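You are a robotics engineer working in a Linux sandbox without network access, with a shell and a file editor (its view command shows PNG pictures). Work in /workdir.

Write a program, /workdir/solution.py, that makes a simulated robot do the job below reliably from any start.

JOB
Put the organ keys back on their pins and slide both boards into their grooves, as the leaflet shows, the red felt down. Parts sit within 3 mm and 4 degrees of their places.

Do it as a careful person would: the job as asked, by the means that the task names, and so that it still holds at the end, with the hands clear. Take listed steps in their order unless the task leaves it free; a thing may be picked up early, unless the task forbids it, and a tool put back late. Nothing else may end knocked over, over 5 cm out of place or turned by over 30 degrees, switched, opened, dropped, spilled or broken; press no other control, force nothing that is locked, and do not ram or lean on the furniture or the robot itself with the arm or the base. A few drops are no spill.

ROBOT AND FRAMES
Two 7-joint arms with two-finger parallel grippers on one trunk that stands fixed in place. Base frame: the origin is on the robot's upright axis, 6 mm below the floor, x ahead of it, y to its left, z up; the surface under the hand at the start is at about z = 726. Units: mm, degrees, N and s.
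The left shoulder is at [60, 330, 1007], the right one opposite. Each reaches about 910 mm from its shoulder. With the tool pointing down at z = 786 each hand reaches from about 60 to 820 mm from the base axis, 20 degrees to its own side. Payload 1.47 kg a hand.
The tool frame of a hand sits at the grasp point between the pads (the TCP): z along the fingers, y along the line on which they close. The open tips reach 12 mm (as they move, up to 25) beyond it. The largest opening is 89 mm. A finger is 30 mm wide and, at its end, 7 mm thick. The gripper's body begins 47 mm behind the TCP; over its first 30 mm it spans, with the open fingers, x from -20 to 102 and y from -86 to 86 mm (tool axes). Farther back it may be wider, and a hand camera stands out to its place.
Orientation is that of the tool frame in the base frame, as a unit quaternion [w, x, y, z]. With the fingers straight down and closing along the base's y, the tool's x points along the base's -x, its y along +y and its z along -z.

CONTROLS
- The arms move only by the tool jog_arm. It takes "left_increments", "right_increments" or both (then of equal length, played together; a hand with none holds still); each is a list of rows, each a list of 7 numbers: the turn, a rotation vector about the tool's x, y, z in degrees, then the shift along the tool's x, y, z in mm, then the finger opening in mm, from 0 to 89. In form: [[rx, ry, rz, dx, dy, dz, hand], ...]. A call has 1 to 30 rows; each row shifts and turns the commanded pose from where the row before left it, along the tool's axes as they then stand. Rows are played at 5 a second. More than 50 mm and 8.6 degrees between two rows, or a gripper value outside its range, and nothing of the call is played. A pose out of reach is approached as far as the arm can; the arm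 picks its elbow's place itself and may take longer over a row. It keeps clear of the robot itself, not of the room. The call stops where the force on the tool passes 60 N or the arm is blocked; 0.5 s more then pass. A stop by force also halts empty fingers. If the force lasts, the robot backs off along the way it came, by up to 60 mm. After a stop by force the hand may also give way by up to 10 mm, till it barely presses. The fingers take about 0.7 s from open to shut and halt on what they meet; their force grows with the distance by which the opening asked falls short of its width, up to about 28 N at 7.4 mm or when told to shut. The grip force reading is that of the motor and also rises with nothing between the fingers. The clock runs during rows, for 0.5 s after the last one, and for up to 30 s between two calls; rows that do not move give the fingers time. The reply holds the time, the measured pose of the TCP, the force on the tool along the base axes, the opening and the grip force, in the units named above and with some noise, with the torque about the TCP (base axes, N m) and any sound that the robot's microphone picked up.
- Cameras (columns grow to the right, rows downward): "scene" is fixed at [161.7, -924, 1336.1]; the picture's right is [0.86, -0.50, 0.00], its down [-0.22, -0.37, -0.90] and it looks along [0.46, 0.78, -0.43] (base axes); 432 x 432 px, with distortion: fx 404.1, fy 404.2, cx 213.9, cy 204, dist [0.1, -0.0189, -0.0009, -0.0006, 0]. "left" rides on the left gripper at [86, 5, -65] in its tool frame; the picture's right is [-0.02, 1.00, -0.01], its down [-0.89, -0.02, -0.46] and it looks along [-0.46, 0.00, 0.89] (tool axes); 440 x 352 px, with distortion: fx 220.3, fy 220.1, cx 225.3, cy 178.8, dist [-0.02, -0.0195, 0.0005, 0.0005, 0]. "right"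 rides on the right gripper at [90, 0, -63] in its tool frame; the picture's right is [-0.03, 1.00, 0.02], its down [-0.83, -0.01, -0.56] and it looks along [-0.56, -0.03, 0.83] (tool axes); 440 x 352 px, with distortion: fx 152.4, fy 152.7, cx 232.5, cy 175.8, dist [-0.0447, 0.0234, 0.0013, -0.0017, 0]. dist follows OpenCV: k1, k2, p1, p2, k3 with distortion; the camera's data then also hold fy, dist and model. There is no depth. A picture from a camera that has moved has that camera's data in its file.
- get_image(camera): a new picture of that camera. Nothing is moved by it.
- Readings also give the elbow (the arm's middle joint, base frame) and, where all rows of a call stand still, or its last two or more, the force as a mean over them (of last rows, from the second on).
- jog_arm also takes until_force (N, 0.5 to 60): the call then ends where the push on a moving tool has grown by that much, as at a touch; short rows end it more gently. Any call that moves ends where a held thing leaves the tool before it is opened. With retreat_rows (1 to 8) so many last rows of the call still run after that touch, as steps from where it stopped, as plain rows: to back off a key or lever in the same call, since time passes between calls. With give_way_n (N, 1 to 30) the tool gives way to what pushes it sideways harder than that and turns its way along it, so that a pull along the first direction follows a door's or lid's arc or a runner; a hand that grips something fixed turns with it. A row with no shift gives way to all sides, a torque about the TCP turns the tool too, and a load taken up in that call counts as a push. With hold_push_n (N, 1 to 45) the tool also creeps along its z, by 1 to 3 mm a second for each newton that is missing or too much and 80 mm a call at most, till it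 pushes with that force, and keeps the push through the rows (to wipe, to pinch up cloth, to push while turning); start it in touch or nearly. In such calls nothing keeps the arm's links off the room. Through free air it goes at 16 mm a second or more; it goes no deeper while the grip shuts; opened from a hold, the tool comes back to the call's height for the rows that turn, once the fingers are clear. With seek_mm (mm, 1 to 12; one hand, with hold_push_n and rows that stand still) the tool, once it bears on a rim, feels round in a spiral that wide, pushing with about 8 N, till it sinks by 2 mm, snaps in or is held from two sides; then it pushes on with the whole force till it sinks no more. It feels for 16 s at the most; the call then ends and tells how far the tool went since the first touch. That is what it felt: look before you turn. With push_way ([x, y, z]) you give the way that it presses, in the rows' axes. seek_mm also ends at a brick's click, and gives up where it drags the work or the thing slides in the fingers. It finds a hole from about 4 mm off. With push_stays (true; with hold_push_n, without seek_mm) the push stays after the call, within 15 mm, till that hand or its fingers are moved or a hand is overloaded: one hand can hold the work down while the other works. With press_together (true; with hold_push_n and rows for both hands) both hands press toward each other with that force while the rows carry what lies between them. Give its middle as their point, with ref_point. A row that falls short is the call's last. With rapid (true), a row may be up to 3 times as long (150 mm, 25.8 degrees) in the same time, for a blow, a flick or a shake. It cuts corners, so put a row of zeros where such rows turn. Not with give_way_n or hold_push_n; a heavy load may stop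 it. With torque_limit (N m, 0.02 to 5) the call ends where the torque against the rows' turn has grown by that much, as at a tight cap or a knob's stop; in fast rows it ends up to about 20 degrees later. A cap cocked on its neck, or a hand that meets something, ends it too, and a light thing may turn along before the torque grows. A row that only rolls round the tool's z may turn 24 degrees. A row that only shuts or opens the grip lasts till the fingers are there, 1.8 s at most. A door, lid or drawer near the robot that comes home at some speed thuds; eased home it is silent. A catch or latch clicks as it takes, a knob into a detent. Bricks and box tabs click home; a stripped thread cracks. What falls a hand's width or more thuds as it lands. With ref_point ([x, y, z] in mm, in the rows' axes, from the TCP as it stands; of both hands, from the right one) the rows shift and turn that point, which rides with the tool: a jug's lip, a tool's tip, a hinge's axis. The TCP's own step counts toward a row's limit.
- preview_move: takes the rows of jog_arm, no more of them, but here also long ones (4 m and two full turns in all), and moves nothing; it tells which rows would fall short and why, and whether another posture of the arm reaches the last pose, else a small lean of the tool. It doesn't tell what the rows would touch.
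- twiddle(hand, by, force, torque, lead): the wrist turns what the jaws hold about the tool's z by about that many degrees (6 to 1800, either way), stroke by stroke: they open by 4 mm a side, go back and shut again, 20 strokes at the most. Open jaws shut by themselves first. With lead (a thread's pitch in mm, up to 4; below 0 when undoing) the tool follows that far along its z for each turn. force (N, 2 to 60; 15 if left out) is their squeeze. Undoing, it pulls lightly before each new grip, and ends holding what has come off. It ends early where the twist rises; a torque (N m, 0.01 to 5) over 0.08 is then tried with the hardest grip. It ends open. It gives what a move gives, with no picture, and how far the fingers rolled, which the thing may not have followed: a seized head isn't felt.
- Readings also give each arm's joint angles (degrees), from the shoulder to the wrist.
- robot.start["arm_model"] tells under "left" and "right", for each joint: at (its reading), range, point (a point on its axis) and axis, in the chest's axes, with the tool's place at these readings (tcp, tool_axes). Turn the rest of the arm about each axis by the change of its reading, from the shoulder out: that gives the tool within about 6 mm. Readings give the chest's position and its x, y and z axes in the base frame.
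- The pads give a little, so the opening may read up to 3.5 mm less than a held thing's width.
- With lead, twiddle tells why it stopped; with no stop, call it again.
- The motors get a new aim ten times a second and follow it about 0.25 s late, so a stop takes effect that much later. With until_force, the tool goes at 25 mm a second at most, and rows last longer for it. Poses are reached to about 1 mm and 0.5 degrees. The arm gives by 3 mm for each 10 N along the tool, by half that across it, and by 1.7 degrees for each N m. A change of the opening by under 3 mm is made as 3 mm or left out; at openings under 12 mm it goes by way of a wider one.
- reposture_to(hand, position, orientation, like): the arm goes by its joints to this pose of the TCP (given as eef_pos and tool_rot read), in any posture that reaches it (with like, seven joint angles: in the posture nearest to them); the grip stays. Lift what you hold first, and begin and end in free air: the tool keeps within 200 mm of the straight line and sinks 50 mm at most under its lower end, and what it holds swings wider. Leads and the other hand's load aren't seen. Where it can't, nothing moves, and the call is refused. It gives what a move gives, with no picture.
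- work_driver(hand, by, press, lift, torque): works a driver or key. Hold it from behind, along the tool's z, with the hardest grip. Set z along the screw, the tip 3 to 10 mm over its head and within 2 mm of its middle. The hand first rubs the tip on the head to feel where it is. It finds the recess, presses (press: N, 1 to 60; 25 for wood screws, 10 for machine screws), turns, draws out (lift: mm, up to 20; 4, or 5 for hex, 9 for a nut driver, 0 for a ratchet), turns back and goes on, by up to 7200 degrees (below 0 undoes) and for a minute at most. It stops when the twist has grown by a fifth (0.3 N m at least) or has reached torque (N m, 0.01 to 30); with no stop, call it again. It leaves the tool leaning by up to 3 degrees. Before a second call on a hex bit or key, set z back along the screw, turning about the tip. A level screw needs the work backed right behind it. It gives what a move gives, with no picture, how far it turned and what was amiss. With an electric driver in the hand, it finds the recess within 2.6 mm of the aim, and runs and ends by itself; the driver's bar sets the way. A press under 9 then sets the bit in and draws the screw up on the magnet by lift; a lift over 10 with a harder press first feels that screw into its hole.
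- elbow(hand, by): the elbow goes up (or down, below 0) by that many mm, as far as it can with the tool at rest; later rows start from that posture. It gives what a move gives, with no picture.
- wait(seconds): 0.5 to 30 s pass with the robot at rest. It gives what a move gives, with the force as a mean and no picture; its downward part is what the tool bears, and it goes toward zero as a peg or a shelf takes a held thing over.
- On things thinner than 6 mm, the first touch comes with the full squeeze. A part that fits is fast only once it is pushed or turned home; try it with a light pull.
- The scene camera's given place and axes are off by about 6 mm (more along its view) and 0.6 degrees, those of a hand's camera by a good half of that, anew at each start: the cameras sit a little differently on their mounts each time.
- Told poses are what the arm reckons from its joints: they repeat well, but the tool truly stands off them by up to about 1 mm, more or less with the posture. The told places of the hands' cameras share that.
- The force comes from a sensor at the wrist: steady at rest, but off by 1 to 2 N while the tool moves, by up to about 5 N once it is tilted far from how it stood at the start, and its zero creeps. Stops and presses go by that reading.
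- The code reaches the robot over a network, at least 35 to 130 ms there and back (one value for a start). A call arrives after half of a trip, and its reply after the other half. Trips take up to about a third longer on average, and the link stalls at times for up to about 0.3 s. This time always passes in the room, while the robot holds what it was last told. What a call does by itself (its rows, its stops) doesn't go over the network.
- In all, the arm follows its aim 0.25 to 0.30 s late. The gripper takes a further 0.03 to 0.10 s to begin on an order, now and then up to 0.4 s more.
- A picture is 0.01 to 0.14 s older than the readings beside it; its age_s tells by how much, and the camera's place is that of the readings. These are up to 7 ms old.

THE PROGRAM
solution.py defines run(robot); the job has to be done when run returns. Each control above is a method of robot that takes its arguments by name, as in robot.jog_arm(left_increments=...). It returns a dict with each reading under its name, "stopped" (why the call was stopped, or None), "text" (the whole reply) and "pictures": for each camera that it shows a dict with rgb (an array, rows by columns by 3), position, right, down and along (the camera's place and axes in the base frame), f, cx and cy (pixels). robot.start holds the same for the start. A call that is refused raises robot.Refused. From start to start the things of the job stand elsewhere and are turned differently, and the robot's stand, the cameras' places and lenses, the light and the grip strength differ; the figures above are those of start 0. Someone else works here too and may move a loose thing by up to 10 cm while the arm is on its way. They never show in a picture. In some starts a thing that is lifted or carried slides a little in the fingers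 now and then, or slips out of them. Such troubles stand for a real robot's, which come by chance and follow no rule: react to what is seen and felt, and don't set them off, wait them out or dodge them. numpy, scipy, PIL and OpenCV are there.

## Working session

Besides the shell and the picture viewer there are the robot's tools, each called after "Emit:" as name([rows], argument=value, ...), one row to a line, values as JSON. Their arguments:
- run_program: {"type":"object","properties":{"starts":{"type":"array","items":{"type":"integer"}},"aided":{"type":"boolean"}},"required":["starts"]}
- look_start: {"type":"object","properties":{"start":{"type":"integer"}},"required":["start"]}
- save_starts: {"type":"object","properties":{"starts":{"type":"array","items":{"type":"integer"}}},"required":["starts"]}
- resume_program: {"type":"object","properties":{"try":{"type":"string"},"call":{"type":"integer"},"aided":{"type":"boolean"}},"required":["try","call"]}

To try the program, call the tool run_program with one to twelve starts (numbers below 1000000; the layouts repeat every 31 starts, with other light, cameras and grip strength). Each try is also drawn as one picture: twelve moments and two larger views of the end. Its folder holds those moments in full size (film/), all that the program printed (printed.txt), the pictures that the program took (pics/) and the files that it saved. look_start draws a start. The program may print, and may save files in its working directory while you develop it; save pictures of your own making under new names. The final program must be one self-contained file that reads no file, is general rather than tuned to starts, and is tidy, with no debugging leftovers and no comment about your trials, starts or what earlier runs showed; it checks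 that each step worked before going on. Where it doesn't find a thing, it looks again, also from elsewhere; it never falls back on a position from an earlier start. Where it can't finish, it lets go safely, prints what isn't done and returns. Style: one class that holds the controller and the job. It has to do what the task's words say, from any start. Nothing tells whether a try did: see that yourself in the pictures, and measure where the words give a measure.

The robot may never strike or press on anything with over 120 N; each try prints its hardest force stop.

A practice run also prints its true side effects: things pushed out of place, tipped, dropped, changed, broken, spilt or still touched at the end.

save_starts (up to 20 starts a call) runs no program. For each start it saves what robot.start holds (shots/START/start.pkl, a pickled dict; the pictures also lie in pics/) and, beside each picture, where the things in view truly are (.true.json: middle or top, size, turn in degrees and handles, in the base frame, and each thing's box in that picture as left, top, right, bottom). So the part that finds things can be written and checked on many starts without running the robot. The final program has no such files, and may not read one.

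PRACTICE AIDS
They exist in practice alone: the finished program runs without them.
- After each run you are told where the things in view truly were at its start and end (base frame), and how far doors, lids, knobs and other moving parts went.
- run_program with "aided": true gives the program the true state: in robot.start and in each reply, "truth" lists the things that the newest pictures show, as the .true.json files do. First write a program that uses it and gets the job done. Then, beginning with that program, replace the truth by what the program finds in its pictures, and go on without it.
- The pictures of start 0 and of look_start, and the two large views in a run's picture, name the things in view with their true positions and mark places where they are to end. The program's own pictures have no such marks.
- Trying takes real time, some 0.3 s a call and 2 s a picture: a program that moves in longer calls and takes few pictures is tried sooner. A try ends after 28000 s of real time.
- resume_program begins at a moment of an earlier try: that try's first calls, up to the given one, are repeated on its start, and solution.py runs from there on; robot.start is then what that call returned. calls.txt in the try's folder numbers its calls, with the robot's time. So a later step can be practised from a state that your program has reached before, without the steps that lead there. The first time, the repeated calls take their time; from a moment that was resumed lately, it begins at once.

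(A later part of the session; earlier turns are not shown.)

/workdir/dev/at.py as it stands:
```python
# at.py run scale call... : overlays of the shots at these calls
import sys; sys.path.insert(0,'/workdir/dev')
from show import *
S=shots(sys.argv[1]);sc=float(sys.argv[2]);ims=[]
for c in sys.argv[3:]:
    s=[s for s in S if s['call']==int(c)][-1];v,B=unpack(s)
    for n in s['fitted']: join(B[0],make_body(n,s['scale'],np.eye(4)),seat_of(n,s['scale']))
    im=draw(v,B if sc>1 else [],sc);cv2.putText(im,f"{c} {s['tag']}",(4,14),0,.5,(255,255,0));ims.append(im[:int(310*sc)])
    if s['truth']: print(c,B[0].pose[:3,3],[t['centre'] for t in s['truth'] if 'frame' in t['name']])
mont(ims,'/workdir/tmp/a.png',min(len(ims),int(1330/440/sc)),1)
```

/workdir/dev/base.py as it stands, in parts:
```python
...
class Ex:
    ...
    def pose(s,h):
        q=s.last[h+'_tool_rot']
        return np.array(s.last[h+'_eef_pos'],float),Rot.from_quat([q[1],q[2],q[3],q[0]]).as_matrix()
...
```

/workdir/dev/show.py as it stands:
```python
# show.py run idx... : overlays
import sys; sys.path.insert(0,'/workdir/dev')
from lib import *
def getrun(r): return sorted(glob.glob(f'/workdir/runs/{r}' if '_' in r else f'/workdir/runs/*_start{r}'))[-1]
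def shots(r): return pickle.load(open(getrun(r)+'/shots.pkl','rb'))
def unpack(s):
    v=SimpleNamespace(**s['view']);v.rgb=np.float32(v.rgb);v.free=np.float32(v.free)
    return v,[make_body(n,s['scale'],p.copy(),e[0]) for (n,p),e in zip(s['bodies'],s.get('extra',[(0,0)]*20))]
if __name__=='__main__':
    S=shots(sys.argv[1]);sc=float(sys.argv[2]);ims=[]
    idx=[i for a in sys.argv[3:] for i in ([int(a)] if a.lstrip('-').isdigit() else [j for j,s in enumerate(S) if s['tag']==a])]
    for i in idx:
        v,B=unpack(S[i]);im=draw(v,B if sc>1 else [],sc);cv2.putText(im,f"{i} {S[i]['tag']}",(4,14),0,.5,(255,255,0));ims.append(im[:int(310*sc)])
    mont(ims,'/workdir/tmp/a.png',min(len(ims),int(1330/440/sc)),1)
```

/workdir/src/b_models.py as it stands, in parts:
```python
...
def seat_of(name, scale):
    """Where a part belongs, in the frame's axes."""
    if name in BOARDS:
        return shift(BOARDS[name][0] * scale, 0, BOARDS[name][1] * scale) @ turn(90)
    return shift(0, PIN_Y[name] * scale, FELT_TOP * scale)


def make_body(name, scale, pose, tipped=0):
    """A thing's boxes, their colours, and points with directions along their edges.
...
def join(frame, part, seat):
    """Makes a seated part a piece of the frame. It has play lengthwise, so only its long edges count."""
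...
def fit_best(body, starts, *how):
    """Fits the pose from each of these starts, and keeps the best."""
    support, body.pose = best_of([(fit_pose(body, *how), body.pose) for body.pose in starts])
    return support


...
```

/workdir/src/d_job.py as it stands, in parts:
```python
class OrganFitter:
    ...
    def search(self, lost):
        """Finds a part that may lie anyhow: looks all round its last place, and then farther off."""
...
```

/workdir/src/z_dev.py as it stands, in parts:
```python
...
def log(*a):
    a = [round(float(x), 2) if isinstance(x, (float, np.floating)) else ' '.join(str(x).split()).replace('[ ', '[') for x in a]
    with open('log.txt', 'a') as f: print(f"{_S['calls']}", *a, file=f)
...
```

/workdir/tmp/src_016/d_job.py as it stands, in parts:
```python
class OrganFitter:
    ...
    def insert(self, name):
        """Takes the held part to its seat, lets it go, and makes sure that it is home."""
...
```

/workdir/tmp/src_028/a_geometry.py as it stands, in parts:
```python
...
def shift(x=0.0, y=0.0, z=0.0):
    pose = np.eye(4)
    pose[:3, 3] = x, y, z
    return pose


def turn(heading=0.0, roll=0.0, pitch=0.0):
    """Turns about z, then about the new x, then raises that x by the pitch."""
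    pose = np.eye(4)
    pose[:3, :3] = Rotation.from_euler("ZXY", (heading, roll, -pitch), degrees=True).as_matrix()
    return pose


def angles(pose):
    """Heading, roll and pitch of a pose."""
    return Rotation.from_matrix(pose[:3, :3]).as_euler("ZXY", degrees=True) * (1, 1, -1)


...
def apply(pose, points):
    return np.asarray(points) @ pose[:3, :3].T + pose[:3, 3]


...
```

```bash
cd /workdir && cat src/a_geometry.py; sed -n 1,130p src/b_models.py
```

```text
"""Puts the organ keys on their pins and slides both boards into their grooves.

The frame, the keys and the boards are modelled as sets of boxes. They are found in
top-down projections of the hand cameras' pictures and then measured by fitting the
models' edges to those pictures. Lengths are in mm and angles in degrees; poses are
4 x 4 matrices in the base frame.
"""
from contextlib import suppress
from itertools import product
from types import SimpleNamespace

import cv2
import numpy as np
from numpy.linalg import inv, norm
from scipy.optimize import linear_sum_assignment
from scipy.spatial.transform import Rotation

SIDE = {"left": 1, "right": -1}
OTHER = {"left": "right", "right": "left"}
DOWN = np.diag([1.0, -1.0, -1.0, 1.0])


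def shift(x=0.0, y=0.0, z=0.0):
    pose = np.eye(4)
    pose[:3, 3] = x, y, z
    return pose


def turn(heading=0.0, roll=0.0, pitch=0.0):
    """Turns about z, then about the new x, then raises that x by the pitch."""
    pose = np.eye(4)
    pose[:3, :3] = Rotation.from_euler("ZXY", (heading, roll, -pitch), degrees=True).as_matrix()
    return pose


def angles(pose):
    """Heading, roll and pitch of a pose."""
    return Rotation.from_matrix(pose[:3, :3]).as_euler("ZXY", degrees=True) * (1, 1, -1)


def step_of(six):
    return shift(*six[:3]) @ turn(*six[3:6])


def apply(pose, points):
    return np.asarray(points) @ pose[:3, :3].T + pose[:3, 3]


def best_of(entries):
    """The entry with the highest score, which is its first item."""
    return max(entries, key=lambda entry: entry[0])


# ---------------------------------------------------------------- the things

# Nominal sizes; the true ones differ by a common scale. The frame's axes: x to the rear,
# y to the left, z up from the table. A key has the x of its place and its holes on y = 0.
WALNUT, PALLET, FELT, BRASS = (55, 25, 15), (90, 45, 20), (125, 22, 30), (60, 22, 12)
CREAM, WHITE, BLACK = (205, 180, 135), (230, 225, 215), (10, 8, 8)
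CHERRY, ROSEWOOD, GOLD = (120, 55, 22), (72, 32, 17), (190, 150, 60)
PIN_X, PIN_TOP, FELT_TOP, TRAY_FLOOR = (53.3, 113.3), 57.3, 29.5, 6.0
PIN_Y = {"C": 87.29, "C#": 73.86, "D": 58.75, "D#": 43.64, "E": 30.21, "F": 16.79, "F#": 3.36,
         "G": -10.07, "G#": -23.5, "A": -36.93, "A#": -50.36, "B": -63.79, "C'": -82.25}
# White keys: half the tail's width, and how far the head is set off to the left.
WHITE_KEYS = {"C": (6.25, -4.95), "D": (7.9, 0), "E": (6.25, 4.95), "F": (6.25, -4.95),
              "G": (6.25, -1.68), "A": (6.25, 1.68), "B": (6.25, 4.95), "C'": (11.2, 0)}
# Boards: x of the groove, z of its floor and of its mouth, and the board's height.
BOARDS = {"front board": (-122.5, 19.8, 45.2, 22), "stop board": (35.2, 49, 71, 36)}
LEAFLET_ORDER = ["C#", "D#", "F#", "G#", "A#", *WHITE_KEYS, *BOARDS]


def blocks_of(name):
    """The boxes of a thing, each as (x0, x1, y0, y1, z0, z1, colour)."""
    if name == "front board":
        return [(-102.5, 102.5, -6, 6, 0, 22, CHERRY)]
    if name == "stop board":
        return [(-102.5, 102.5, -6, 6, 0, 36, ROSEWOOD), (-81, 81, -6.2, 6.2, 22.5, 24.7, GOLD),
                (-94, 94, -6.2, 6.2, -0.2, 4.7, FELT)]
    if name in PIN_Y:
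        holes = [(x - 2.75, x + 2.75, -1.9, 1.9, -0.02, 16.02, BLACK) for x in PIN_X]
        if name not in WHITE_KEYS:
            return holes + [(-61.7, 127.2, -6.25, 6.25, 0, 16, CREAM), (-57.4, 24.4, -5, 5, 16, 29, BLACK)]
        half, offset = WHITE_KEYS[name]
        head = (-113.3, -63.1, offset - 11.2, offset + 11.2)
        return holes + [(-63.1, 127.1, -half, half, 0, 16, CREAM), (*head, 0, 16, CREAM),
                        (-63.1, 27.3, -half, half, 16, 17.5, WHITE), (*head, 16, 17.5, WHITE)]
    blocks = [(-136.7, 136.5, -112.8, 112.8, 0, 20.7, WALNUT)]
    for x0, x1, rim in (43, 124.8, 3), (-57.3, -33, 2.6):
        blocks += [(x0, x1, -94.8, 94.8, 20.7, 27.6, CREAM), (x0 + rim, x1 - rim, -94.8, 94.8, 27.6, FELT_TOP, FELT)]
    for x0, x1, inner, top in ((-136.5, -129.3, 95, 48), (-129.3, -115.7, 103.3, 48), (-115.7, 42, 95, 48),
                               (15.3, 28.4, 95, 74), (28.4, 42, 103.3, 74), (42, 136.5, 95, 74)):
        blocks += [(x0, x1, y0, y1, 20.7, top, WALNUT) for y0, y1 in ((inner, 112.6), (-112.6, -inner))]
    for y in PIN_Y.values():
        blocks += [(x - 1.2, x + 1.2, y - 1.5, y + 1.5, FELT_TOP, PIN_TOP - 2, BRASS) for x in PIN_X]
        blocks.append((-25, 27.2 + 0.06 * y, y - 4, y + 4, 20.7, 22, PALLET))
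    return blocks


def seat_of(name, scale):
    """Where a part belongs, in the frame's axes."""
    if name in BOARDS:
        return shift(BOARDS[name][0] * scale, 0, BOARDS[name][1] * scale) @ turn(90)
    return shift(0, PIN_Y[name] * scale, FELT_TOP * scale)


def make_body(name, scale, pose, tipped=0):
    """A thing's boxes, their colours, and points with directions along their edges.

    `tipped` is how far it has rolled over about its length, a multiple of 90 degrees. The pose's z stays upward.
    """
    blocks = blocks_of(name)
    boxes = moved_boxes(turn(roll=tipped), scale * np.array([block[:6] for block in blocks]).reshape(-1, 3, 2))
    points, directions = [], []
    for box, axis, first, second in product(boxes, range(3), (0, 1), (0, 1)):
        length = box[axis, 1] - box[axis, 0]
        count = int(np.sqrt(length) + length / 20 - 1) if length > 6 else int(length > 3.3)
        count += 3 * (axis == 1 and length > 6 and name != "frame")
        for share in (np.arange(count) + 0.7) / (count + 0.4):
            points.append(np.roll([box[axis, 0] + share * length, box[axis - 2, first], box[axis - 1, second]], axis))
            directions.append(np.eye(3)[axis])
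    return SimpleNamespace(name=name, pose=pose, tipped=tipped, state="untouched", boxes=boxes,
                           colours=np.array([block[6] for block in blocks], float),
                           points=np.array(points), directions=np.array(directions),
                           low=boxes[:, :, 0].min(0), high=boxes[:, :, 1].max(0))


def middle_of(body):
    return (body.low + body.high) / 2


def place_of(body):
    """Where on the table the body's middle is."""
    return apply(body.pose, middle_of(body))[:2]


def tips_of(name):
    """The ways in which a part can lie. The front board's top is like its underside."""
    return (0, 90) if name == "front board" else (0, 90, 180, 270)


def moved_boxes(pose, boxes):
    """Boxes after a shift and quarter turns."""
    return np.sort(apply(pose, boxes.transpose(0, 2, 1)), 1).transpose(0, 2, 1)


def join(frame, part, seat):
    """Makes a seated part a piece of the frame. It has play lengthwise, so only its long edges count."""
    points = apply(seat, part.points[part.directions[:, 0] == 1][::2])
    frame.points = np.r_[frame.points, points]
    frame.directions = np.r_[frame.directions, np.tile(seat[:3, 0], (len(points), 1))]
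    frame.boxes, frame.colours = np.r_[frame.boxes, moved_boxes(seat, part.boxes)], np.r_[frame.colours, part.colours]
    frame.high = frame.boxes[:, :, 1].max(0)


def first_hit(eye, targets, bodies):
    """Colour (NaN for none) of what each ray meets first, and how far on to its target."""
    colour, share = np.full(targets.shape, np.nan), np.full(len(targets), np.inf)

    def crossing(origin, rays, boxes):
        with np.errstate(divide="ignore", invalid="ignore"):
            low, high = ((boxes[:, :, i] - origin).T[:, None] / rays.T[:, :, None] for i in (0, 1))
        entries = np.minimum(low, high)
        entry = entries.max(0)
        return np.where((entry > 0) & (entry < np.maximum(low, high).min(0)), entry, np.inf), entries

    for body in bodies:
        local = inv(body.pose)
        origin, rays = apply(local, eye), (targets - eye) @ local[:3, :3].T
        near = np.flatnonzero(crossing(origin, rays, np.array([[body.low, body.high]]).transpose(0, 2, 1))[0][:, 0] < share)
        entry, entries = crossing(origin, rays[near], body.boxes)
        hit = np.flatnonzero(entry.min(1) < share[near])
        box = entry[hit].argmin(1)
        upward = np.abs(body.pose[2, entries[:, hit, box].argmax(0)])
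        colour[near[hit]] = body.colours[box] * (0.55 + 0.45 * upward)[:, None]
        share[near[hit]] = entry[hit, box]
    return colour, share


def tip_length(opening):
    """How far the fingertips reach beyond the TCP."""
    return np.interp(opening, (14, 30, 60, 89), (25.2, 24.6, 20.5, 12.5))
```

```bash
cd /workdir && ./S 032; ls runs/032_start73 | head; cat M
```

```text
== 032_start48 94:[D#]slipped g.69 g.74 203:[G#]slipped g.78/90 g.82/90 H 267:[G#]slipped g.83/270 g.84/270 H g.7 420:[C]met beside g.91 g.93 474:[C]slipped g.2/90 g.25 g.53 g.94 PC28 707:DROP g.88 g.97 901:DROP g.73 g.7 1023:DROP g.8/90 g.91/270 g.79/90 g.8/90 g.77/90 g.84/270 H g.56 1178:DROP g.7/90 g.85/90 H 1236:[stop]slipped g.84/270 g.86/90 H g.58 END 1353 real 3766
== 032_start49 202:[G#]slipped g.81/270 g.88/270 H g.68 318:DROP g.76/270 g.86/270 H g.69 556:[G]slipped g.63/90 586:[G]did not close on g.69/90 g.68/90 H g.94 749:[B]slipped g.93 g.9 PC'28 PC'42 PC'54 854:[C']does not go home g.71 PC'28 PC'42 PC'54 882:[C']does not go home g.74 PC'28 PC'42 PC'54 910:[C']does not go home g.73 PC'28 PC'42 PC'54 938:[C']does not go home g.73 PC'28 PC'42 PC'54 966:[C']does not go home g.74 PC'28 PC'42 END 1060 real 3526
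== 032_start50 222:DROP g.8/90 g.72/90 g.79/90 H g.74 PC'28 PC'42 659:DROP g.55 g.53 END 730 real 1857
== 032_start51 217:DROP g.81/270 g.81/270 g.78/270 H g.7 END 679 real 1695
== 032_start63 160:DROP g.69/270 g.72/270 H g.66 650:DROP g.58/270 g.59/270 g.62/270 g.78/90 H g.45 END 811 real 2029
== 032_start64 205:DROP g.69/270 g.78/270 g.82/270 g.76/270 g.85/270 H g.66 582:DROP g.75/90 g.65/90 H g.85 711:DROP g.83/90 g.75/90 H g.82 836:[stop]did not close on 881:[stop]did not close on g.75/90 g.77/90 H g.51 END 991 real 2549
== 032_start66 140:[F#]slipped g.78 167:[F#]slipped g.72 g.63 369:[D]slipped g.95 394:[D]no longer where it was g.59 g.97 636:[C']slipped g.89 g.85 755:DROP g.73/270 g.7/270 g.72/90 g.67/90 g.72/90 g.72/90 g.7/270 881:[stop]slipped g.68/270 g.67/90 H 936:DROP g.66/90 g.7/270 H g.48 END 1048 real 2982
== 032_start72 211:DROP g.72 g.75 318:[D]slipped g.83 g.84 404:[E]slipped g.88 g.85 641:DROP g.9/90 g.84/90 H g.72 730:[front]slipped g.72 g.69 END 851 real 2263
== 032_start73 110:[D#]slipped g.62/270 g.66/270 H g.66 302:DROP g.6 g.64 492:[F]slipped g.45/270 g.52/270 H 548:[F]slipped g.53/270 g.54/270 H g.85 661:DROP g.88 g.82 PC'28 PC'42 PC'54 828:[C']does not go home g.76 PC'28 PC'42 PC'54 856:[C']does not go home g.76 PC'28 PC'42 PC'54 884:[C']does not go home g.71 PC'28 PC'42 PC'54 912:[C']does not go home g.72 PC'28 PC'42 PC'54 940:[C']does not go home g.74 PC'28 PC'42 PC'54 968:[C']does not go home g.72 PC'28 PC'42 PC'54 996:[C']does not go home g.73 PC'28 PC'42 PC'54 1024:[C']does not go home END 1026 real 3416
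== 032_start75 227:DROP g.54/270 g.59/270 g.59/270 g.55/270 g.57/270 g.57/270 g.61/270 g.6/270 g.61/270 g.59/270 g.59/270 g.56/270 g.58/270 g.59/270 g.63/270 477:[A#]did not close on g.57/270 g.59/270 519:[A#]did not close on g.59/270 g.57/270 g.6/270 END 572 real 1865
calls.txt
film
film.png
log.txt
pics
printed.txt
shots.pkl
solution.py
#!/bin/bash
# M run_start from to : compact moves
awk -v a=$2 -v b=$3 '$1>=a && $1<=b' runs/$1/log.txt | grep -a -v -e ' shot ' -e Trace | sed -e '/ mv /{s/ F \[\([^]]*\)\] \[[^]]*\]/ F[\1]/;s/\.[0-9]*//g;s/-0\b/0/g;s/,//g}' -e 's/ None$//' -e 's/stopped in row \([0-9]*\) ([a-z]* hand): the force on the tool changed.*/TOUCH/' | cut -c1-${W:-190}
```

```bash
cd /workdir && cat > dev/tight.py <<'EOF'
import glob,re,sys
for d in sorted(glob.glob('runs/0[2-9]*_start*')):
    try: L=open(d+'/log.txt',errors='ignore').read().splitlines()
    except: continue
    sc=[l for l in L if l.split()[1:2]==['calibrated']]
    if not sc: continue
    k=re.search(r'\] (\d\.\d+) \[',sc[-1])
    out=[]
    for nm in ("C","C'"):
        ins=[l for l in L if l.split()[1:3]==['insert',nm]]
        pl=[l for l in L if l.split()[1:3]==['plan',nm]]
        se=[l for l in L if l.split()[1:3]==['seating',nm]]
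        pr=[l.split() for l in L if l.split()[1:3]==['pressed',nm]][:5]
        if not pr: out.append(' '*50); continue
        out.append(f"{nm} {pl[-1].split()[3][0] if pl else ''} rise {se[0].split(' ',4)[4] if se else '':15s} "+' '.join(f"{float(p[5]):.1f}" for p in pr).ljust(26))
    print(d[5:].ljust(14),k and k[1],' | '.join(out))
EOF
python3 dev/tight.py
```

```text
021_start0     1.0                                                    |                                                   
021_start3     0.92                                                    |                                                   
021_start6     0.96                                                    |                                                   
022_start3     0.92                                                    |                                                   
022_start7     0.95                                                    |                                                   
023_start10    0.94 C l rise [30.82 19.17]   0.1                        | C' r rise [2.24 14.69]    0.2                       
023_start11    0.99                                                    |                                                   
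023_start12    1.05 C l rise [25.04 20.5 ]   18.9 0.3                   |                                                   
023_start13    1.04 C r rise [0.02 0.55]     0.5                        | C' r rise [26.55 20.54]   0.4                       
023_start14    0.94 C r rise [0.31 -0.08]    0.2                        |                                                   
023_start15    1.05 C r rise [4.47 0.02]     0.4                        | C' r rise [27.98 19.35]   0.6                       
023_start8     0.98                                                    |                                                   
023_start9     1.05                                                    |                                                   
024_start16    0.96 C l rise [21.54 21.51]   1.4                        | C' r rise [25.21 18.09]   -0.7                      
024_start17    1.06 C r rise [29.16 20.32]   21.4 0.6                   |                                                   
024_start18    1.06 C l rise [1.03 1.11]     0.3                        | C' r rise [29.78 18.94]   21.6 18.1 0.4             
024_start19    0.92                                                    |                                                   
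024_start20    1.0 C l rise [1.39 -0.46]    0.2                        | C' r rise [13.75 11.33]   0.1                       
024_start31    1.0 C l rise [26.95 19.62]   20.5 15.6 0.3              | C' r rise [29.89 19.87]   0.3                       
024_start32    0.94 C l rise [3.13 -0.56]    -0.2                       |                                                   
024_start33    0.95 C l rise [26.4 19.22]    20.7 0.6                   | C' r rise [23.65 18.84]   19.4 -0.2                 
024_start34    0.92 C l rise [2.44 0.08]     -0.3                       | C' r rise [11.67 9.98]    0.9                       
024_start35    0.96 C l rise [1.03 0.62]     0.4                        | C' r rise [25.29 19.02]   20.2 20.2 7.1 0.2         
024_start36    1.04 C r rise [0.97 0.77]     0.3                        |                                                   
024_start37    0.96 C l rise [27. 18.7]      19.3 16.0 -0.7             | C' r rise [25.26 19.71]   20.4 19.7 19.2 0.7        
027_start11    0.99 C l rise [-1.32 0.05]    0.6                        | C' r rise [26.73 19.66]   0.5                       
027_start12    1.05 C l rise [28.99 19.93]   18.4 0.8                   | C' r rise [23.68 20.88]   20.9 20.3 -0.3            
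027_start14    0.94 C r rise [0.15 0.52]     0.6                        | C' r rise [26.43 18.13]   0.5                       
027_start17    1.06 C r rise [29.71 20.63]   21.7 0.6                   | C' r rise [28.88 20.79]   21.7 21.2 0.8             
027_start19    0.92 C r rise [3.52 -0.02]    0.3                        | C' r rise [33.01 18.42]   14.6 0.3                  
027_start36    1.03                                                    |                                                   
027_start8     0.98 C r rise [0.97 -1.02]    -1.3                       | C' r rise [25.16 19.31]   19.5 -0.4                 
027_start9     1.05 C l rise [1.02 0.53]     0.4                        | C' r rise [25.99 19.02]   0.2                       
028_start16    0.96 C l rise [25.67 18.92]   1.6                        | C' r rise [23.21 17.66]   -0.7                      
028_start36    1.03 C r rise [-0.46 1.25]    0.3                        | C' r rise [28.55 18.53]   21.4 19.9 0.2             
028_start38    0.94 C l rise [2.77 0.77]     0.3                        | C' r rise [26.3 18.11]    0.4                       
028_start39    0.98 C r rise [1.12 0.38]     0.4                        | C' r rise [25.51 19.99]   0.5                       
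028_start40    1.05 C l rise [26.23 19.9 ]   -0.1                       | C' r rise [19.43 22.08]   18.0 0.5                  
028_start41    0.94 C l rise [27.94 17.46]   16.8 0.1                   | C' r rise [22.61 18.04]   14.8 -0.2                 
028_start42    0.99 C l rise [0.94 0.3 ]     0.5                        | C' r rise [27.79 19.68]   19.3 15.8 -0.3            
028_start43    1.05 C l rise [26.51 20.39]   0.5                        | C' r rise [27.16 20.63]   20.0 0.4                  
028_start44    1.04                                                    |                                                   
028_start45    0.94 C r rise [1.94 1.39]     1.2                        | C' r rise [25.73 18.74]   21.1 20.7 20.2 1.5        
028_start46    1.05 C l rise [28.24 18.9 ]   21.4 0.7                   | C' r rise [28.16 20.85]   21.2 0.1                  
028_start47    0.96 C l rise [29.13 21.13]   20.6 0.7                   | C' r rise [24.03 19.54]   19.3 0.6                  
032_start48    1.06 C r rise [22.46 21.65]   21.0 16.2 -0.4             | C' r rise [27.44 20.11]   15.2 0.1                  
032_start49    1.05 C l rise [2.96 0.2 ]     0.2                        | C' r rise [27.55 19.49]   20.7 20.6 8.7 3.3 3.6     
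032_start50    0.92 C r rise [-0.55 0.57]    0.4                        | C' r rise [24.32 19.34]   20.1 20.0 19.4 0.8        
032_start51    1.0 C l rise [0.99 -0.39]    0.5                        | C' r rise [26.46 19.43]   17.0 -0.0                 
032_start63    0.93 C l rise [4.47 0.73]     -0.7                       | C' r rise [25.35 19.26]   0.5                       
032_start64    0.94 C l rise [12.84 19.52]   0.4                        | C' l rise [18.7 14.6]     0.1                       
032_start66    0.96 C l rise [0.8 -0.32]     -1.0                       | C' r rise [25.13 18.34]   0.5                       
032_start72    0.94 C l rise [25.2 18.69]    19.7 0.0                   | C' r rise [24.41 19.08]   0.3                       
032_start73    0.99 C l rise [0.19 0.2 ]     0.8                        | C' r rise [21.83 21.02]   20.9 20.2 14.6 6.0 4.5    
032_start75    1.04                                                    |                                                   
```

```bash
cd /workdir && W=200 ./m 032_start73 790 830; tail -30 runs/032_start73/printed.txt | cut -c1-200
```

```text
790 mv l [618 -17 803 -10 0 -1] err [0 0 0 0 0 0] w 12 F[0 0 -1]
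790 insert B at [0. 0.19 20.32] [0.08 0.42 -1.34]
791 mv l [618 -17 803 -10 0 0] err [0 0 0 0 0 0] w 16 F[0 0 0]
792 mv l [618 -17 838 -10 0 0] err [0 0 0 0 0 0] w 16 F[0 0 -1]
793 mv l [601 44 847 -4 -2 18] err [0 0 0 0 0 0] w 0 F[0 0 0]
794 seating B 0.86 [0.09 0.67]
794 frame fit 0.45 [0.22 0.11] 0.02
795 mv l [708 -34 849 -100 10 0] err [0 0 0 0 0 0] w 0 F[0 0 0]
796 mv l [708 -34 821 -100 10 0] err [0 0 0 0 0 0] w 0 F[0 0 0]
797 mv l [707 -34 777 -100 10 0] err [0 0 12 0 0 0] w 0 F[0 0 0] TOUCH
797 pressed B 0 8 0.46 [-0.2, 0.3, -0.1]
797 plan C' right untouched 0 -> seat cost 2.9 room 3.5 [-9. 7.5 0. 0. 0. ] 27.15
798 mv l [706 -33 919 -100 10 0] err [0 0 0 0 0 0] w 0 F[0 0 0]
799 mv l [430 430 1000 0 0 5] err [1 0 0 0 0 0] w 0 F[0 0 0]
800 mv r [660 -389 805 5 0 0] err [0 0 0 0 0 0] w 40 F[0 0 0]
801 pick fit 0.74 [0.21 -0.15 -0.02] [-0.1 -0. 0. ]
802 mv r [660 -389 792 5 0 0] err [0 0 0 0 0 0] w 26 F[0 0 0]
803 mv r [660 -389 792 5 0 0] err [0 0 0 0 0 0] w 26 F[0 0 0]
804 mv r [660 -389 760 5 0 0] err [0 0 -1 0 0 0] w 26 F[0 0 0]
805 mv r [660 -389 760 5 0 0] err [0 0 0 0 0 0] w 22 F[0 0 0]
805 grip 22.1 22.15 [-8.83 -0. 33.95 -0. 0. -0.09]
806 mv r [660 -389 779 5 0 0] err [0 0 0 0 0 0] w 22 F[0 0 0]
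807 mv r [617 -35 839 -10 0 -1] err [0 0 0 0 0 0] w 22 F[0 0 0]
808 held fit 0.51 0.51 [1.33 0.05 -0.28] [0.22 -0.01 -0.11]
808 frame fit 0.43 [-0.44 -0.08] -0.05
809 mv r [615 -35 821 -10 0 -1] err [-1 0 0 0 0 0] w 22 F[0 0 0]
810 held fit 0.52 0.52 [0.33 -0.19 -0.13] [0.06 0.01 -0.05]
810 frame fit 0.42 [0.15 -0.09] -0.03
811 mv r [614 -35 815 -10 0 -1] err [0 0 0 0 0 0] w 22 F[0 0 0]
812 mv r [615 -35 795 -10 0 -1] err [0 0 14 0 0 0 ] w 22 F[3 0 0] TOUCH
812 insert C' at [0.8 0.08 26.73] [-0.16 0.27 -1.25]
813 mv r [614 -35 821 -10 0 -1] err [-1 0 0 0 0 0] w 22 F[0 0 0]
814 held fit 0.49 0.49 [-0.32 -0.19 -0.09] [-0.02 0.01 -0. ]
814 frame fit 0.45 [-0.02 -0.07] -0.04
815 mv r [615 -35 815 -10 0 -1] err [0 0 0 0 0 0] w 22 F[0 0 0]
816 mv r [615 -35 815 -10 0 -1] err [0 0 0 0 0 0] w 22 F[0 0 0]
817 mv r [615 -35 795 -10 0 -1] err [0 0 12 0 0 0] w 22 F[0 0 0] TOUCH
817 insert C' at [0.71 0.38 24.43] [-0.02 0.05 -1.34]
818 mv r [616 -35 807 -10 0 -1] err [-1 0 0 0 0 0 ] w 27 F[0 0 0]
819 mv r [615 -35 842 -10 0 -1] err [0 0 0 0 0 0] w 27 F[0 0 0]
820 mv r [602 41 848 -9 0 17] err [0 0 0 0 0 0] w 0 F[0 0 0]
821 seating C' 1.05 [21.83 21.02]
821 frame fit 0.42 [0.22 0.47] 0.04
822 mv r [709 -47 849 79 0 0] err [0 0 0 0 0 0] w 0 F[0 0 0]
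823 mv r [709 -47 821 79 0 0] err [0 0 0 0 0 0] w 0 F[0 0 0]
824 mv r [709 -47 776 79 0 0] err [0 0 33 0 0 0] w 0 F[0 0 0] TOUCH
824 pressed C' 0 8 20.95 [0.1, 0.0, -0.1]
825 mv r [709 -47 769 79 0 0 ] err [0 0 39 0 0 0] w 0 F[0 0 0] TOUCH
825 pressed C' 0 16 20.25 [0.0, 0.1, -0.5]
826 mv r [709 -46 758 79 0 0] err [3 0 44 0 0 0] w 0 F[0 0 0] TOUCH
826 pressed C' 0 28 14.55 [-0.4, -0.5, 0.9]
827 mv r [713 -46 746 79 0 0] err [9 3 48 0 -1 0] w 0 F[0 0 2] TOUCH
827 pressed C' 0 42 6.05 [-0.2, -0.5, 2.7]
828 mv r [722 -43 735 79 -2 0] err [7 2 58 0 -1 0] w 0 F[-6 -2 5] TOUCH
828 pressed C' 0 54 4.55 [-6.5, -2.5, 5.4]
828 TROUBLE C' the part does not go home
829 mv r [729 -40 793 78 -4 0] err [0 0 0 0 0 0] w 3 F[0 0 1]
830 mv r [728 -40 828 78 -4 0] err [1 0 -2 0 0 0] w 4 F[0 0 0]

Not done: C', front board, stop board (the part does not go home).
```

```bash
cd /workdir && grep -a -h -e "seating C'" -e "pressed C'" -e "insert C'" runs/032_start73/log.txt | head -22 | cut -c1-90; echo; grep -a -h -e "seating C'" -e "pressed C'" -e "insert C'" runs/032_start49/log.txt | grep -v -e ' 0 16 ' -e ' 0 28 '| cut -c1-90; python3 dev/at.py runs/032_start73 2 821 849
```

```text
812 insert C' at [0.8 0.08 26.73] [-0.16 0.27 -1.25]
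817 insert C' at [0.71 0.38 24.43] [-0.02 0.05 -1.34]
821 seating C' 1.05 [21.83 21.02]
824 pressed C' 0 8 20.95 [0.1, 0.0, -0.1]
825 pressed C' 0 16 20.25 [0.0, 0.1, -0.5]
826 pressed C' 0 28 14.55 [-0.4, -0.5, 0.9]
827 pressed C' 0 42 6.05 [-0.2, -0.5, 2.7]
828 pressed C' 0 54 4.55 [-6.5, -2.5, 5.4]
849 seating C' 0.53 [11.55 0.68]
852 pressed C' 0 8 8.14 [0.4, 0.4, 0.7]
853 pressed C' 0 16 7.74 [0.1, 0.2, 0.8]
854 pressed C' 0 28 6.64 [-0.7, -0.3, 2.3]
855 pressed C' 0 42 5.44 [-0.7, -0.3, 3.1]
856 pressed C' 0 54 4.34 [-6.4, -2.0, 6.2]
877 seating C' 0.55 [17.59 1.79]
880 pressed C' 0 8 7.94 [0.4, -0.2, 1.2]
881 pressed C' 0 16 7.54 [0.4, -0.5, 0.7]
882 pressed C' 0 28 6.14 [-0.5, -0.5, 2.3]
883 pressed C' 0 42 4.84 [0.5, -0.1, 2.9]
884 pressed C' 0 54 3.24 [-5.3, -2.2, 6.4]
905 seating C' 0.64 [32.34 4.39]
908 pressed C' 0 8 5.84 [0.2, -0.5, 0.5]

843 insert C' at [-1.06 0.17 23.88] [0.11 -0.21 -1.8 ]
847 seating C' 0.93 [27.55 19.49]
850 pressed C' 0 8 20.71 [0.1, 1.7, 1.9]
853 pressed C' 0 42 3.31 [-2.2, 0.7, 4.4]
854 pressed C' 0 54 3.61 [-5.2, 0.0, 6.4]
875 seating C' 0.51 [11.37 -0.24]
878 pressed C' 0 8 7.56 [0.1, 1.8, 2.7]
881 pressed C' 0 42 3.06 [-3.2, 0.7, 5.0]
882 pressed C' 0 54 4.16 [-2.6, 1.4, 3.9]
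903 seating C' 0.55 [10.4 -0.53]
906 pressed C' 0 8 6.94 [0.3, 0.9, 2.2]
909 pressed C' 0 42 2.64 [-2.8, 0.5, 5.4]
910 pressed C' 0 54 2.24 [-7.6, -1.0, 7.2]
931 seating C' 0.51 [12.05 -1.2 ]
934 pressed C' 0 8 6.64 [0.2, 1.0, 2.5]
937 pressed C' 0 42 2.44 [-3.2, 0.6, 4.6]
938 pressed C' 0 54 3.14 [-5.1, -0.8, 6.7]
959 seating C' 0.52 [11.32 -0.04]
962 pressed C' 0 8 6.45 [0.7, 0.6, 3.2]
965 pressed C' 0 42 2.35 [-3.1, 0.1, 4.8]
966 pressed C' 0 54 2.05 [-2.9, 0.0, 6.2]
987 seating C' 0.51 [12.01 -0.96]
990 pressed C' 0 8 6.18 [-0.1, 1.1, 3.0]
993 pressed C' 0 42 1.98 [-5.0, 0.2, 6.2]Traceback (most recent call last):
  File "/workdir/dev/at.py", line 4, in <module>
    S=shots(sys.argv[1]);sc=float(sys.argv[2]);ims=[]
  File "/workdir/dev/show.py", line 5, in shots
    def shots(r): return pickle.load(open(getrun(r)+'/shots.pkl','rb'))
                                          ~~~~~~^^^
  File "/workdir/dev/show.py", line 4, in getrun
    def getrun(r): return sorted(glob.glob(f'/workdir/runs/{r}' if '_' in r else f'/workdir/runs/*_start{r}'))[-1]
                          ~~~~~~~~~~~~~~~~~~~~~~~~~~~~~~~~~~~~~~~~~~~~~~~~~~~~~~~~~~~~~~~~~~~~~~~~~~~~~~~~~~~~^^^^
IndexError: list index out of range
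```

View /workdir/tmp/a.png

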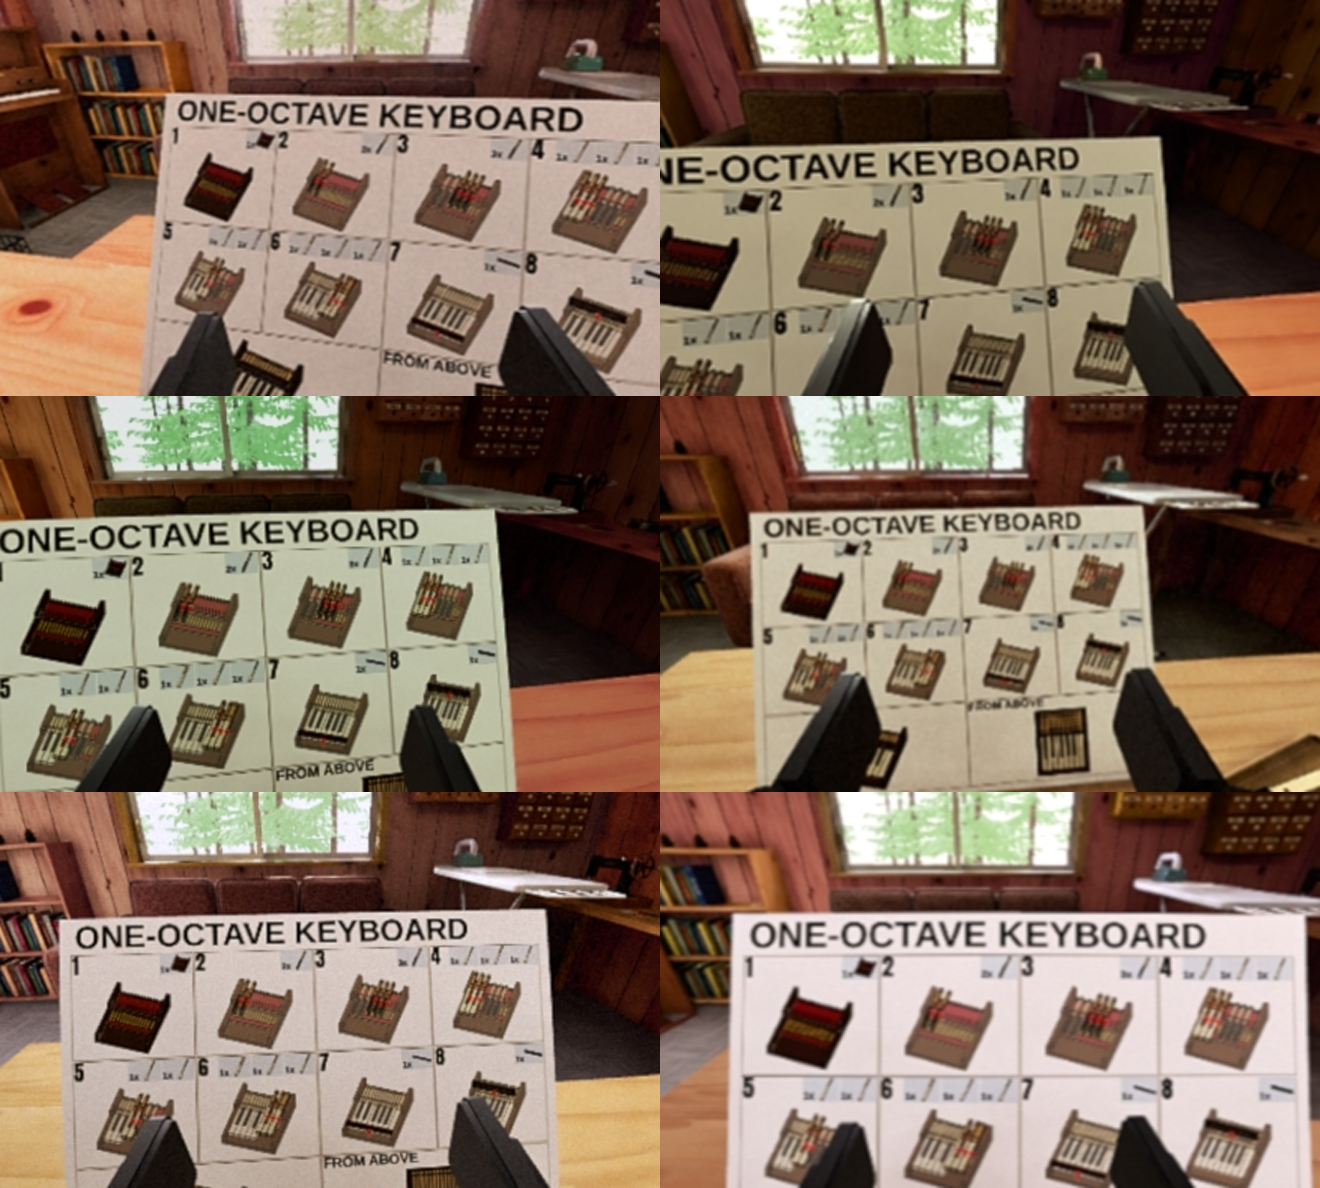

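```bash
cd /workdir && cat dev/at.py dev/show.py; python3 dev/at.py 032_start73 2 821 849 
```

```text
# at.py run scale call... : overlays of the shots at these calls
import sys; sys.path.insert(0,'/workdir/dev')
from show import *
S=shots(sys.argv[1]);sc=float(sys.argv[2]);ims=[]
for c in sys.argv[3:]:
    s=[s for s in S if s['call']==int(c)][-1];v,B=unpack(s)
    for n in s['fitted']: join(B[0],make_body(n,s['scale'],np.eye(4)),seat_of(n,s['scale']))
    im=draw(v,B if sc>1 else [],sc);cv2.putText(im,f"{c} {s['tag']}",(4,14),0,.5,(255,255,0));ims.append(im[:int(310*sc)])
    if s['truth']: print(c,B[0].pose[:3,3],[t['centre'] for t in s['truth'] if 'frame' in t['name']])
mont(ims,'/workdir/tmp/a.png',min(len(ims),int(1330/440/sc)),1)
# show.py run idx... : overlays
import sys; sys.path.insert(0,'/workdir/dev')
from lib import *
def getrun(r): return sorted(glob.glob(f'/workdir/runs/{r}' if '_' in r else f'/workdir/runs/*_start{r}'))[-1]
def shots(r): return pickle.load(open(getrun(r)+'/shots.pkl','rb'))
def unpack(s):
    v=SimpleNamespace(**s['view']);v.rgb=np.float32(v.rgb);v.free=np.float32(v.free)
    return v,[make_body(n,s['scale'],p.copy(),e[0]) for (n,p),e in zip(s['bodies'],s.get('extra',[(0,0)]*20))]
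if __name__=='__main__':
    S=shots(sys.argv[1]);sc=float(sys.argv[2]);ims=[]
    idx=[i for a in sys.argv[3:] for i in ([int(a)] if a.lstrip('-').isdigit() else [j for j,s in enumerate(S) if s['tag']==a])]
    for i in idx:
        v,B=unpack(S[i]);im=draw(v,B if sc>1 else [],sc);cv2.putText(im,f"{i} {S[i]['tag']}",(4,14),0,.5,(255,255,0));ims.append(im[:int(310*sc)])
    mont(ims,'/workdir/tmp/a.png',min(len(ims),int(1330/440/sc)),1)
821 [639.75  42.35 719.61] [[640.0, 43.0, 756.0]]
849 [640.03  42.7  719.61] [[640.0, 43.0, 756.0]]
```

View /workdir/tmp/a.png

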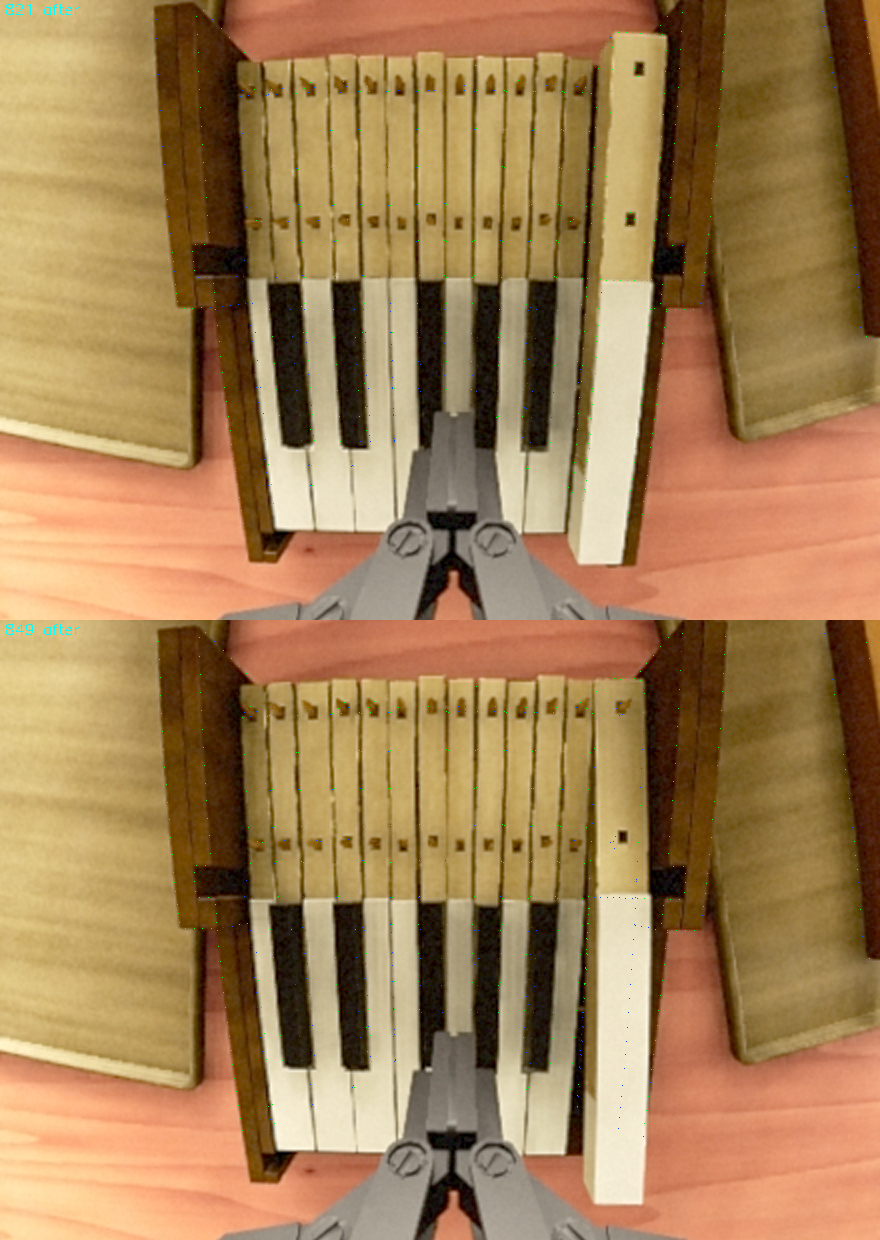

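```bash
cd /workdir && cat > tmp/j1.py <<'EOF'
import sys; sys.path.insert(0,'/workdir/dev')
from show import *
for run in '032_start73','032_start49':
    S=shots(run)
    first=True
    for s in S:
        if s['tag']=='after' and len(s['fitted'])==12:
            v,B=unpack(s)
            for n in s['fitted']: join(B[0],make_body(n,s['scale'],np.eye(4)),seat_of(n,s['scale']))
            seat=B[0].pose@seat_of("C'",s['scale'])
            p=B[-1]
            sup=fit_best(p,[seat@shift(122,0,h)@turn(pitch=-a)@shift(-122) for h in (0,10,20) for a in range(0,14)],[v],[B[0]],(1,1,1.5,1,3,1),(3,2,2))
            rel=inv(seat)@p.pose
            t=min(s['truth'],key=lambda t:norm(np.array(t['centre'][:2])-seat[:2,3]))
            if first: print(t); first=False
            print(run,s['call'],round(sup,2),rel[:3,3].round(1),angles(rel).round(1),'truth',apply(inv(seat),t['centre']).round(1),t.get('size'))
EOF
python3 tmp/j1.py
```

```text
{'name': 'white organ key', 'centre': [630.0, -38.0, 780.0], 'size': [22.0, 239.0, 18.0], 'yaw': -101.0, 'tilt': 1, 'foot_top_z': [770.0, 790.0]}
032_start73 821 0.76 [-0.1 -0.1 20.9] [0.2 0.2 0.2] truth [ 5.2  0.5 31.2] [22.0, 239.0, 18.0]
032_start73 849 0.73 [ 0.5 -0.8 21.7] [ 0.6 -1.8 -9.8] truth [ 8.  -0.3 29.2] [22.0, 239.0, 18.0]
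032_start73 877 0.69 [ 0.4 -1.  21.9] [ 0.5 -1.3 -9.8] truth [ 7.8 -0.4 29.2] [22.0, 239.0, 18.0]
032_start73 905 0.68 [-0.5 -1.2 16.2] [ 0.8 -0.2 -7.3] truth [ 6.5 -0.4 25.2] [22.0, 239.0, 18.0]
032_start73 933 0.72 [-0.2 -0.6 17.2] [ 0.5  0.3 -7.9] truth [ 7.6 -0.3 25.2] [22.0, 239.0, 18.0]
032_start73 961 0.72 [ 0.1 -1.2 16.1] [ 0.7  0.6 -7.2] truth [ 7.7 -0.4 25.2] [22.0, 239.0, 18.0]
032_start73 989 0.72 [ 0.3 -1.3 16. ] [ 0.6  0.4 -7.4] truth [ 7.4 -0.5 24.2] [22.0, 239.0, 18.0]
032_start73 1017 0.73 [ 0.2 -1.1 15.8] [ 0.7  0.4 -7.4] truth [ 7.2 -0.3 24.2] [22.0, 239.0, 18.0]
{'name': 'white organ key', 'centre': [714.0, -117.0, 782.0], 'size': [24.0, 254.0, 19.0], 'yaw': -83.0, 'tilt': 2, 'foot_top_z': [769.0, 795.0]}
032_start49 847 0.72 [-0.4 -0.5 22.5] [ 0.5  1.  -1.3] truth [ 7.2  0.4 33.7] [24.0, 254.0, 19.0]
032_start49 875 0.74 [ 0.8 -1.4 20.4] [ 0.6  0.4 -9.3] truth [ 9.3  0.1 30.7] [24.0, 254.0, 19.0]
032_start49 903 0.72 [ 0.5 -1.6 18.8] [ 0.8  1.6 -8.6] truth [ 9.4 -0.7 29.7] [24.0, 254.0, 19.0]
032_start49 931 0.73 [ 0.3 -1.9 18.5] [ 0.6  1.5 -8.8] truth [ 8.8 -1.2 29.7] [24.0, 254.0, 19.0]
032_start49 959 0.73 [ 0.4 -1.7 18.5] [ 0.6  2.3 -8.2] truth [ 8.9 -0.4 28.7] [24.0, 254.0, 19.0]
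032_start49 987 0.73 [ 0.2 -1.7 18.3] [ 0.5  1.3 -8.4] truth [ 9.  -0.4 28.7] [24.0, 254.0, 19.0]
```

```bash
cd /workdir && cat dev/resume.py tmp/e3.py; grep -n "def six_of" -A22 src/c_parts.py; sed -n '808,818p' runs/032_start73/calls.txt | cut -c1-100
```

```text
# resume.py run call [exp.py] : dev build that restores the job's state from the shots of an earlier try
import sys, os, base64; sys.path.insert(0,'/workdir/dev')
from show import *
S=[s for s in shots(sys.argv[1]) if s['call']<=int(sys.argv[2])]
s=S[-1]
st=dict(scale=s['scale'],table=s['table'],hand=s['hand'],nfit=s['nfit'] if int(os.path.basename(getrun(sys.argv[1]))[:3])!=16 else 0,fitted=s.get('fitted',LEAFLET_ORDER[:s['nfit']]),held=s['held'],tool=s['tool'],bodies=s['bodies'],extra=s.get('extra',[(0,'untouched')]*20),
        trim={x['hand']:x['view']['trim'] for x in S},mount={x['hand']:inv(x['tool'])@x['view']['told'] for x in S})
os.system('./build.sh dev')
with open('solution.py','a') as f:
    f.write(f"\nimport base64\n_S['state']=pickle.loads(base64.b64decode({base64.b64encode(pickle.dumps(st))!r}))\n")
    if len(sys.argv)>3: f.write(open(sys.argv[3]).read())
print(os.path.basename(getrun(sys.argv[1])), 'state from call', s['call'], s['tag'])
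def exp(job):
    job.install(job.missing()[0]); job.let_go()
195:def six_of(tool):
196-    """A tool pose as x, y, z, heading, roll, pitch; all angles zero is straight down, camera ahead."""
197-    return np.r_[tool[:3, 3], angles(tool @ DOWN)]
198-
199-
200-def tool_of(six):
201-    return step_of(six) @ DOWN
202-
203-
204-def between(start, goal, steps):
205-    return [tool_of(six) for six in np.linspace(six_of(start), six_of(goal), steps + 1)]
206-
207-
208-def from_shoulder(hand, point):
209-    return point - (60, 330 * SIDE[hand], 1007)
210-
211-
212-def spare_reach(hand, tool):
213-    wrist = from_shoulder(hand, apply(tool, (0, 0, -247)))
214-    along = wrist @ tool[:3, 2]
215-    return 648 - np.hypot(along, norm(wrist - along * tool[:3, 2]) - 76)
216-
217-
808 1843.8 s get_image
809 1845.9 s jog_arm
810 1846.0 s get_image
811 1848.0 s jog_arm
812 1850.1 s jog_arm
813 1851.3 s jog_arm
814 1851.4 s get_image
815 1853.4 s jog_arm
816 1854.4 s jog_arm
817 1857.0 s jog_arm
818 1858.0 s jog_arm
```

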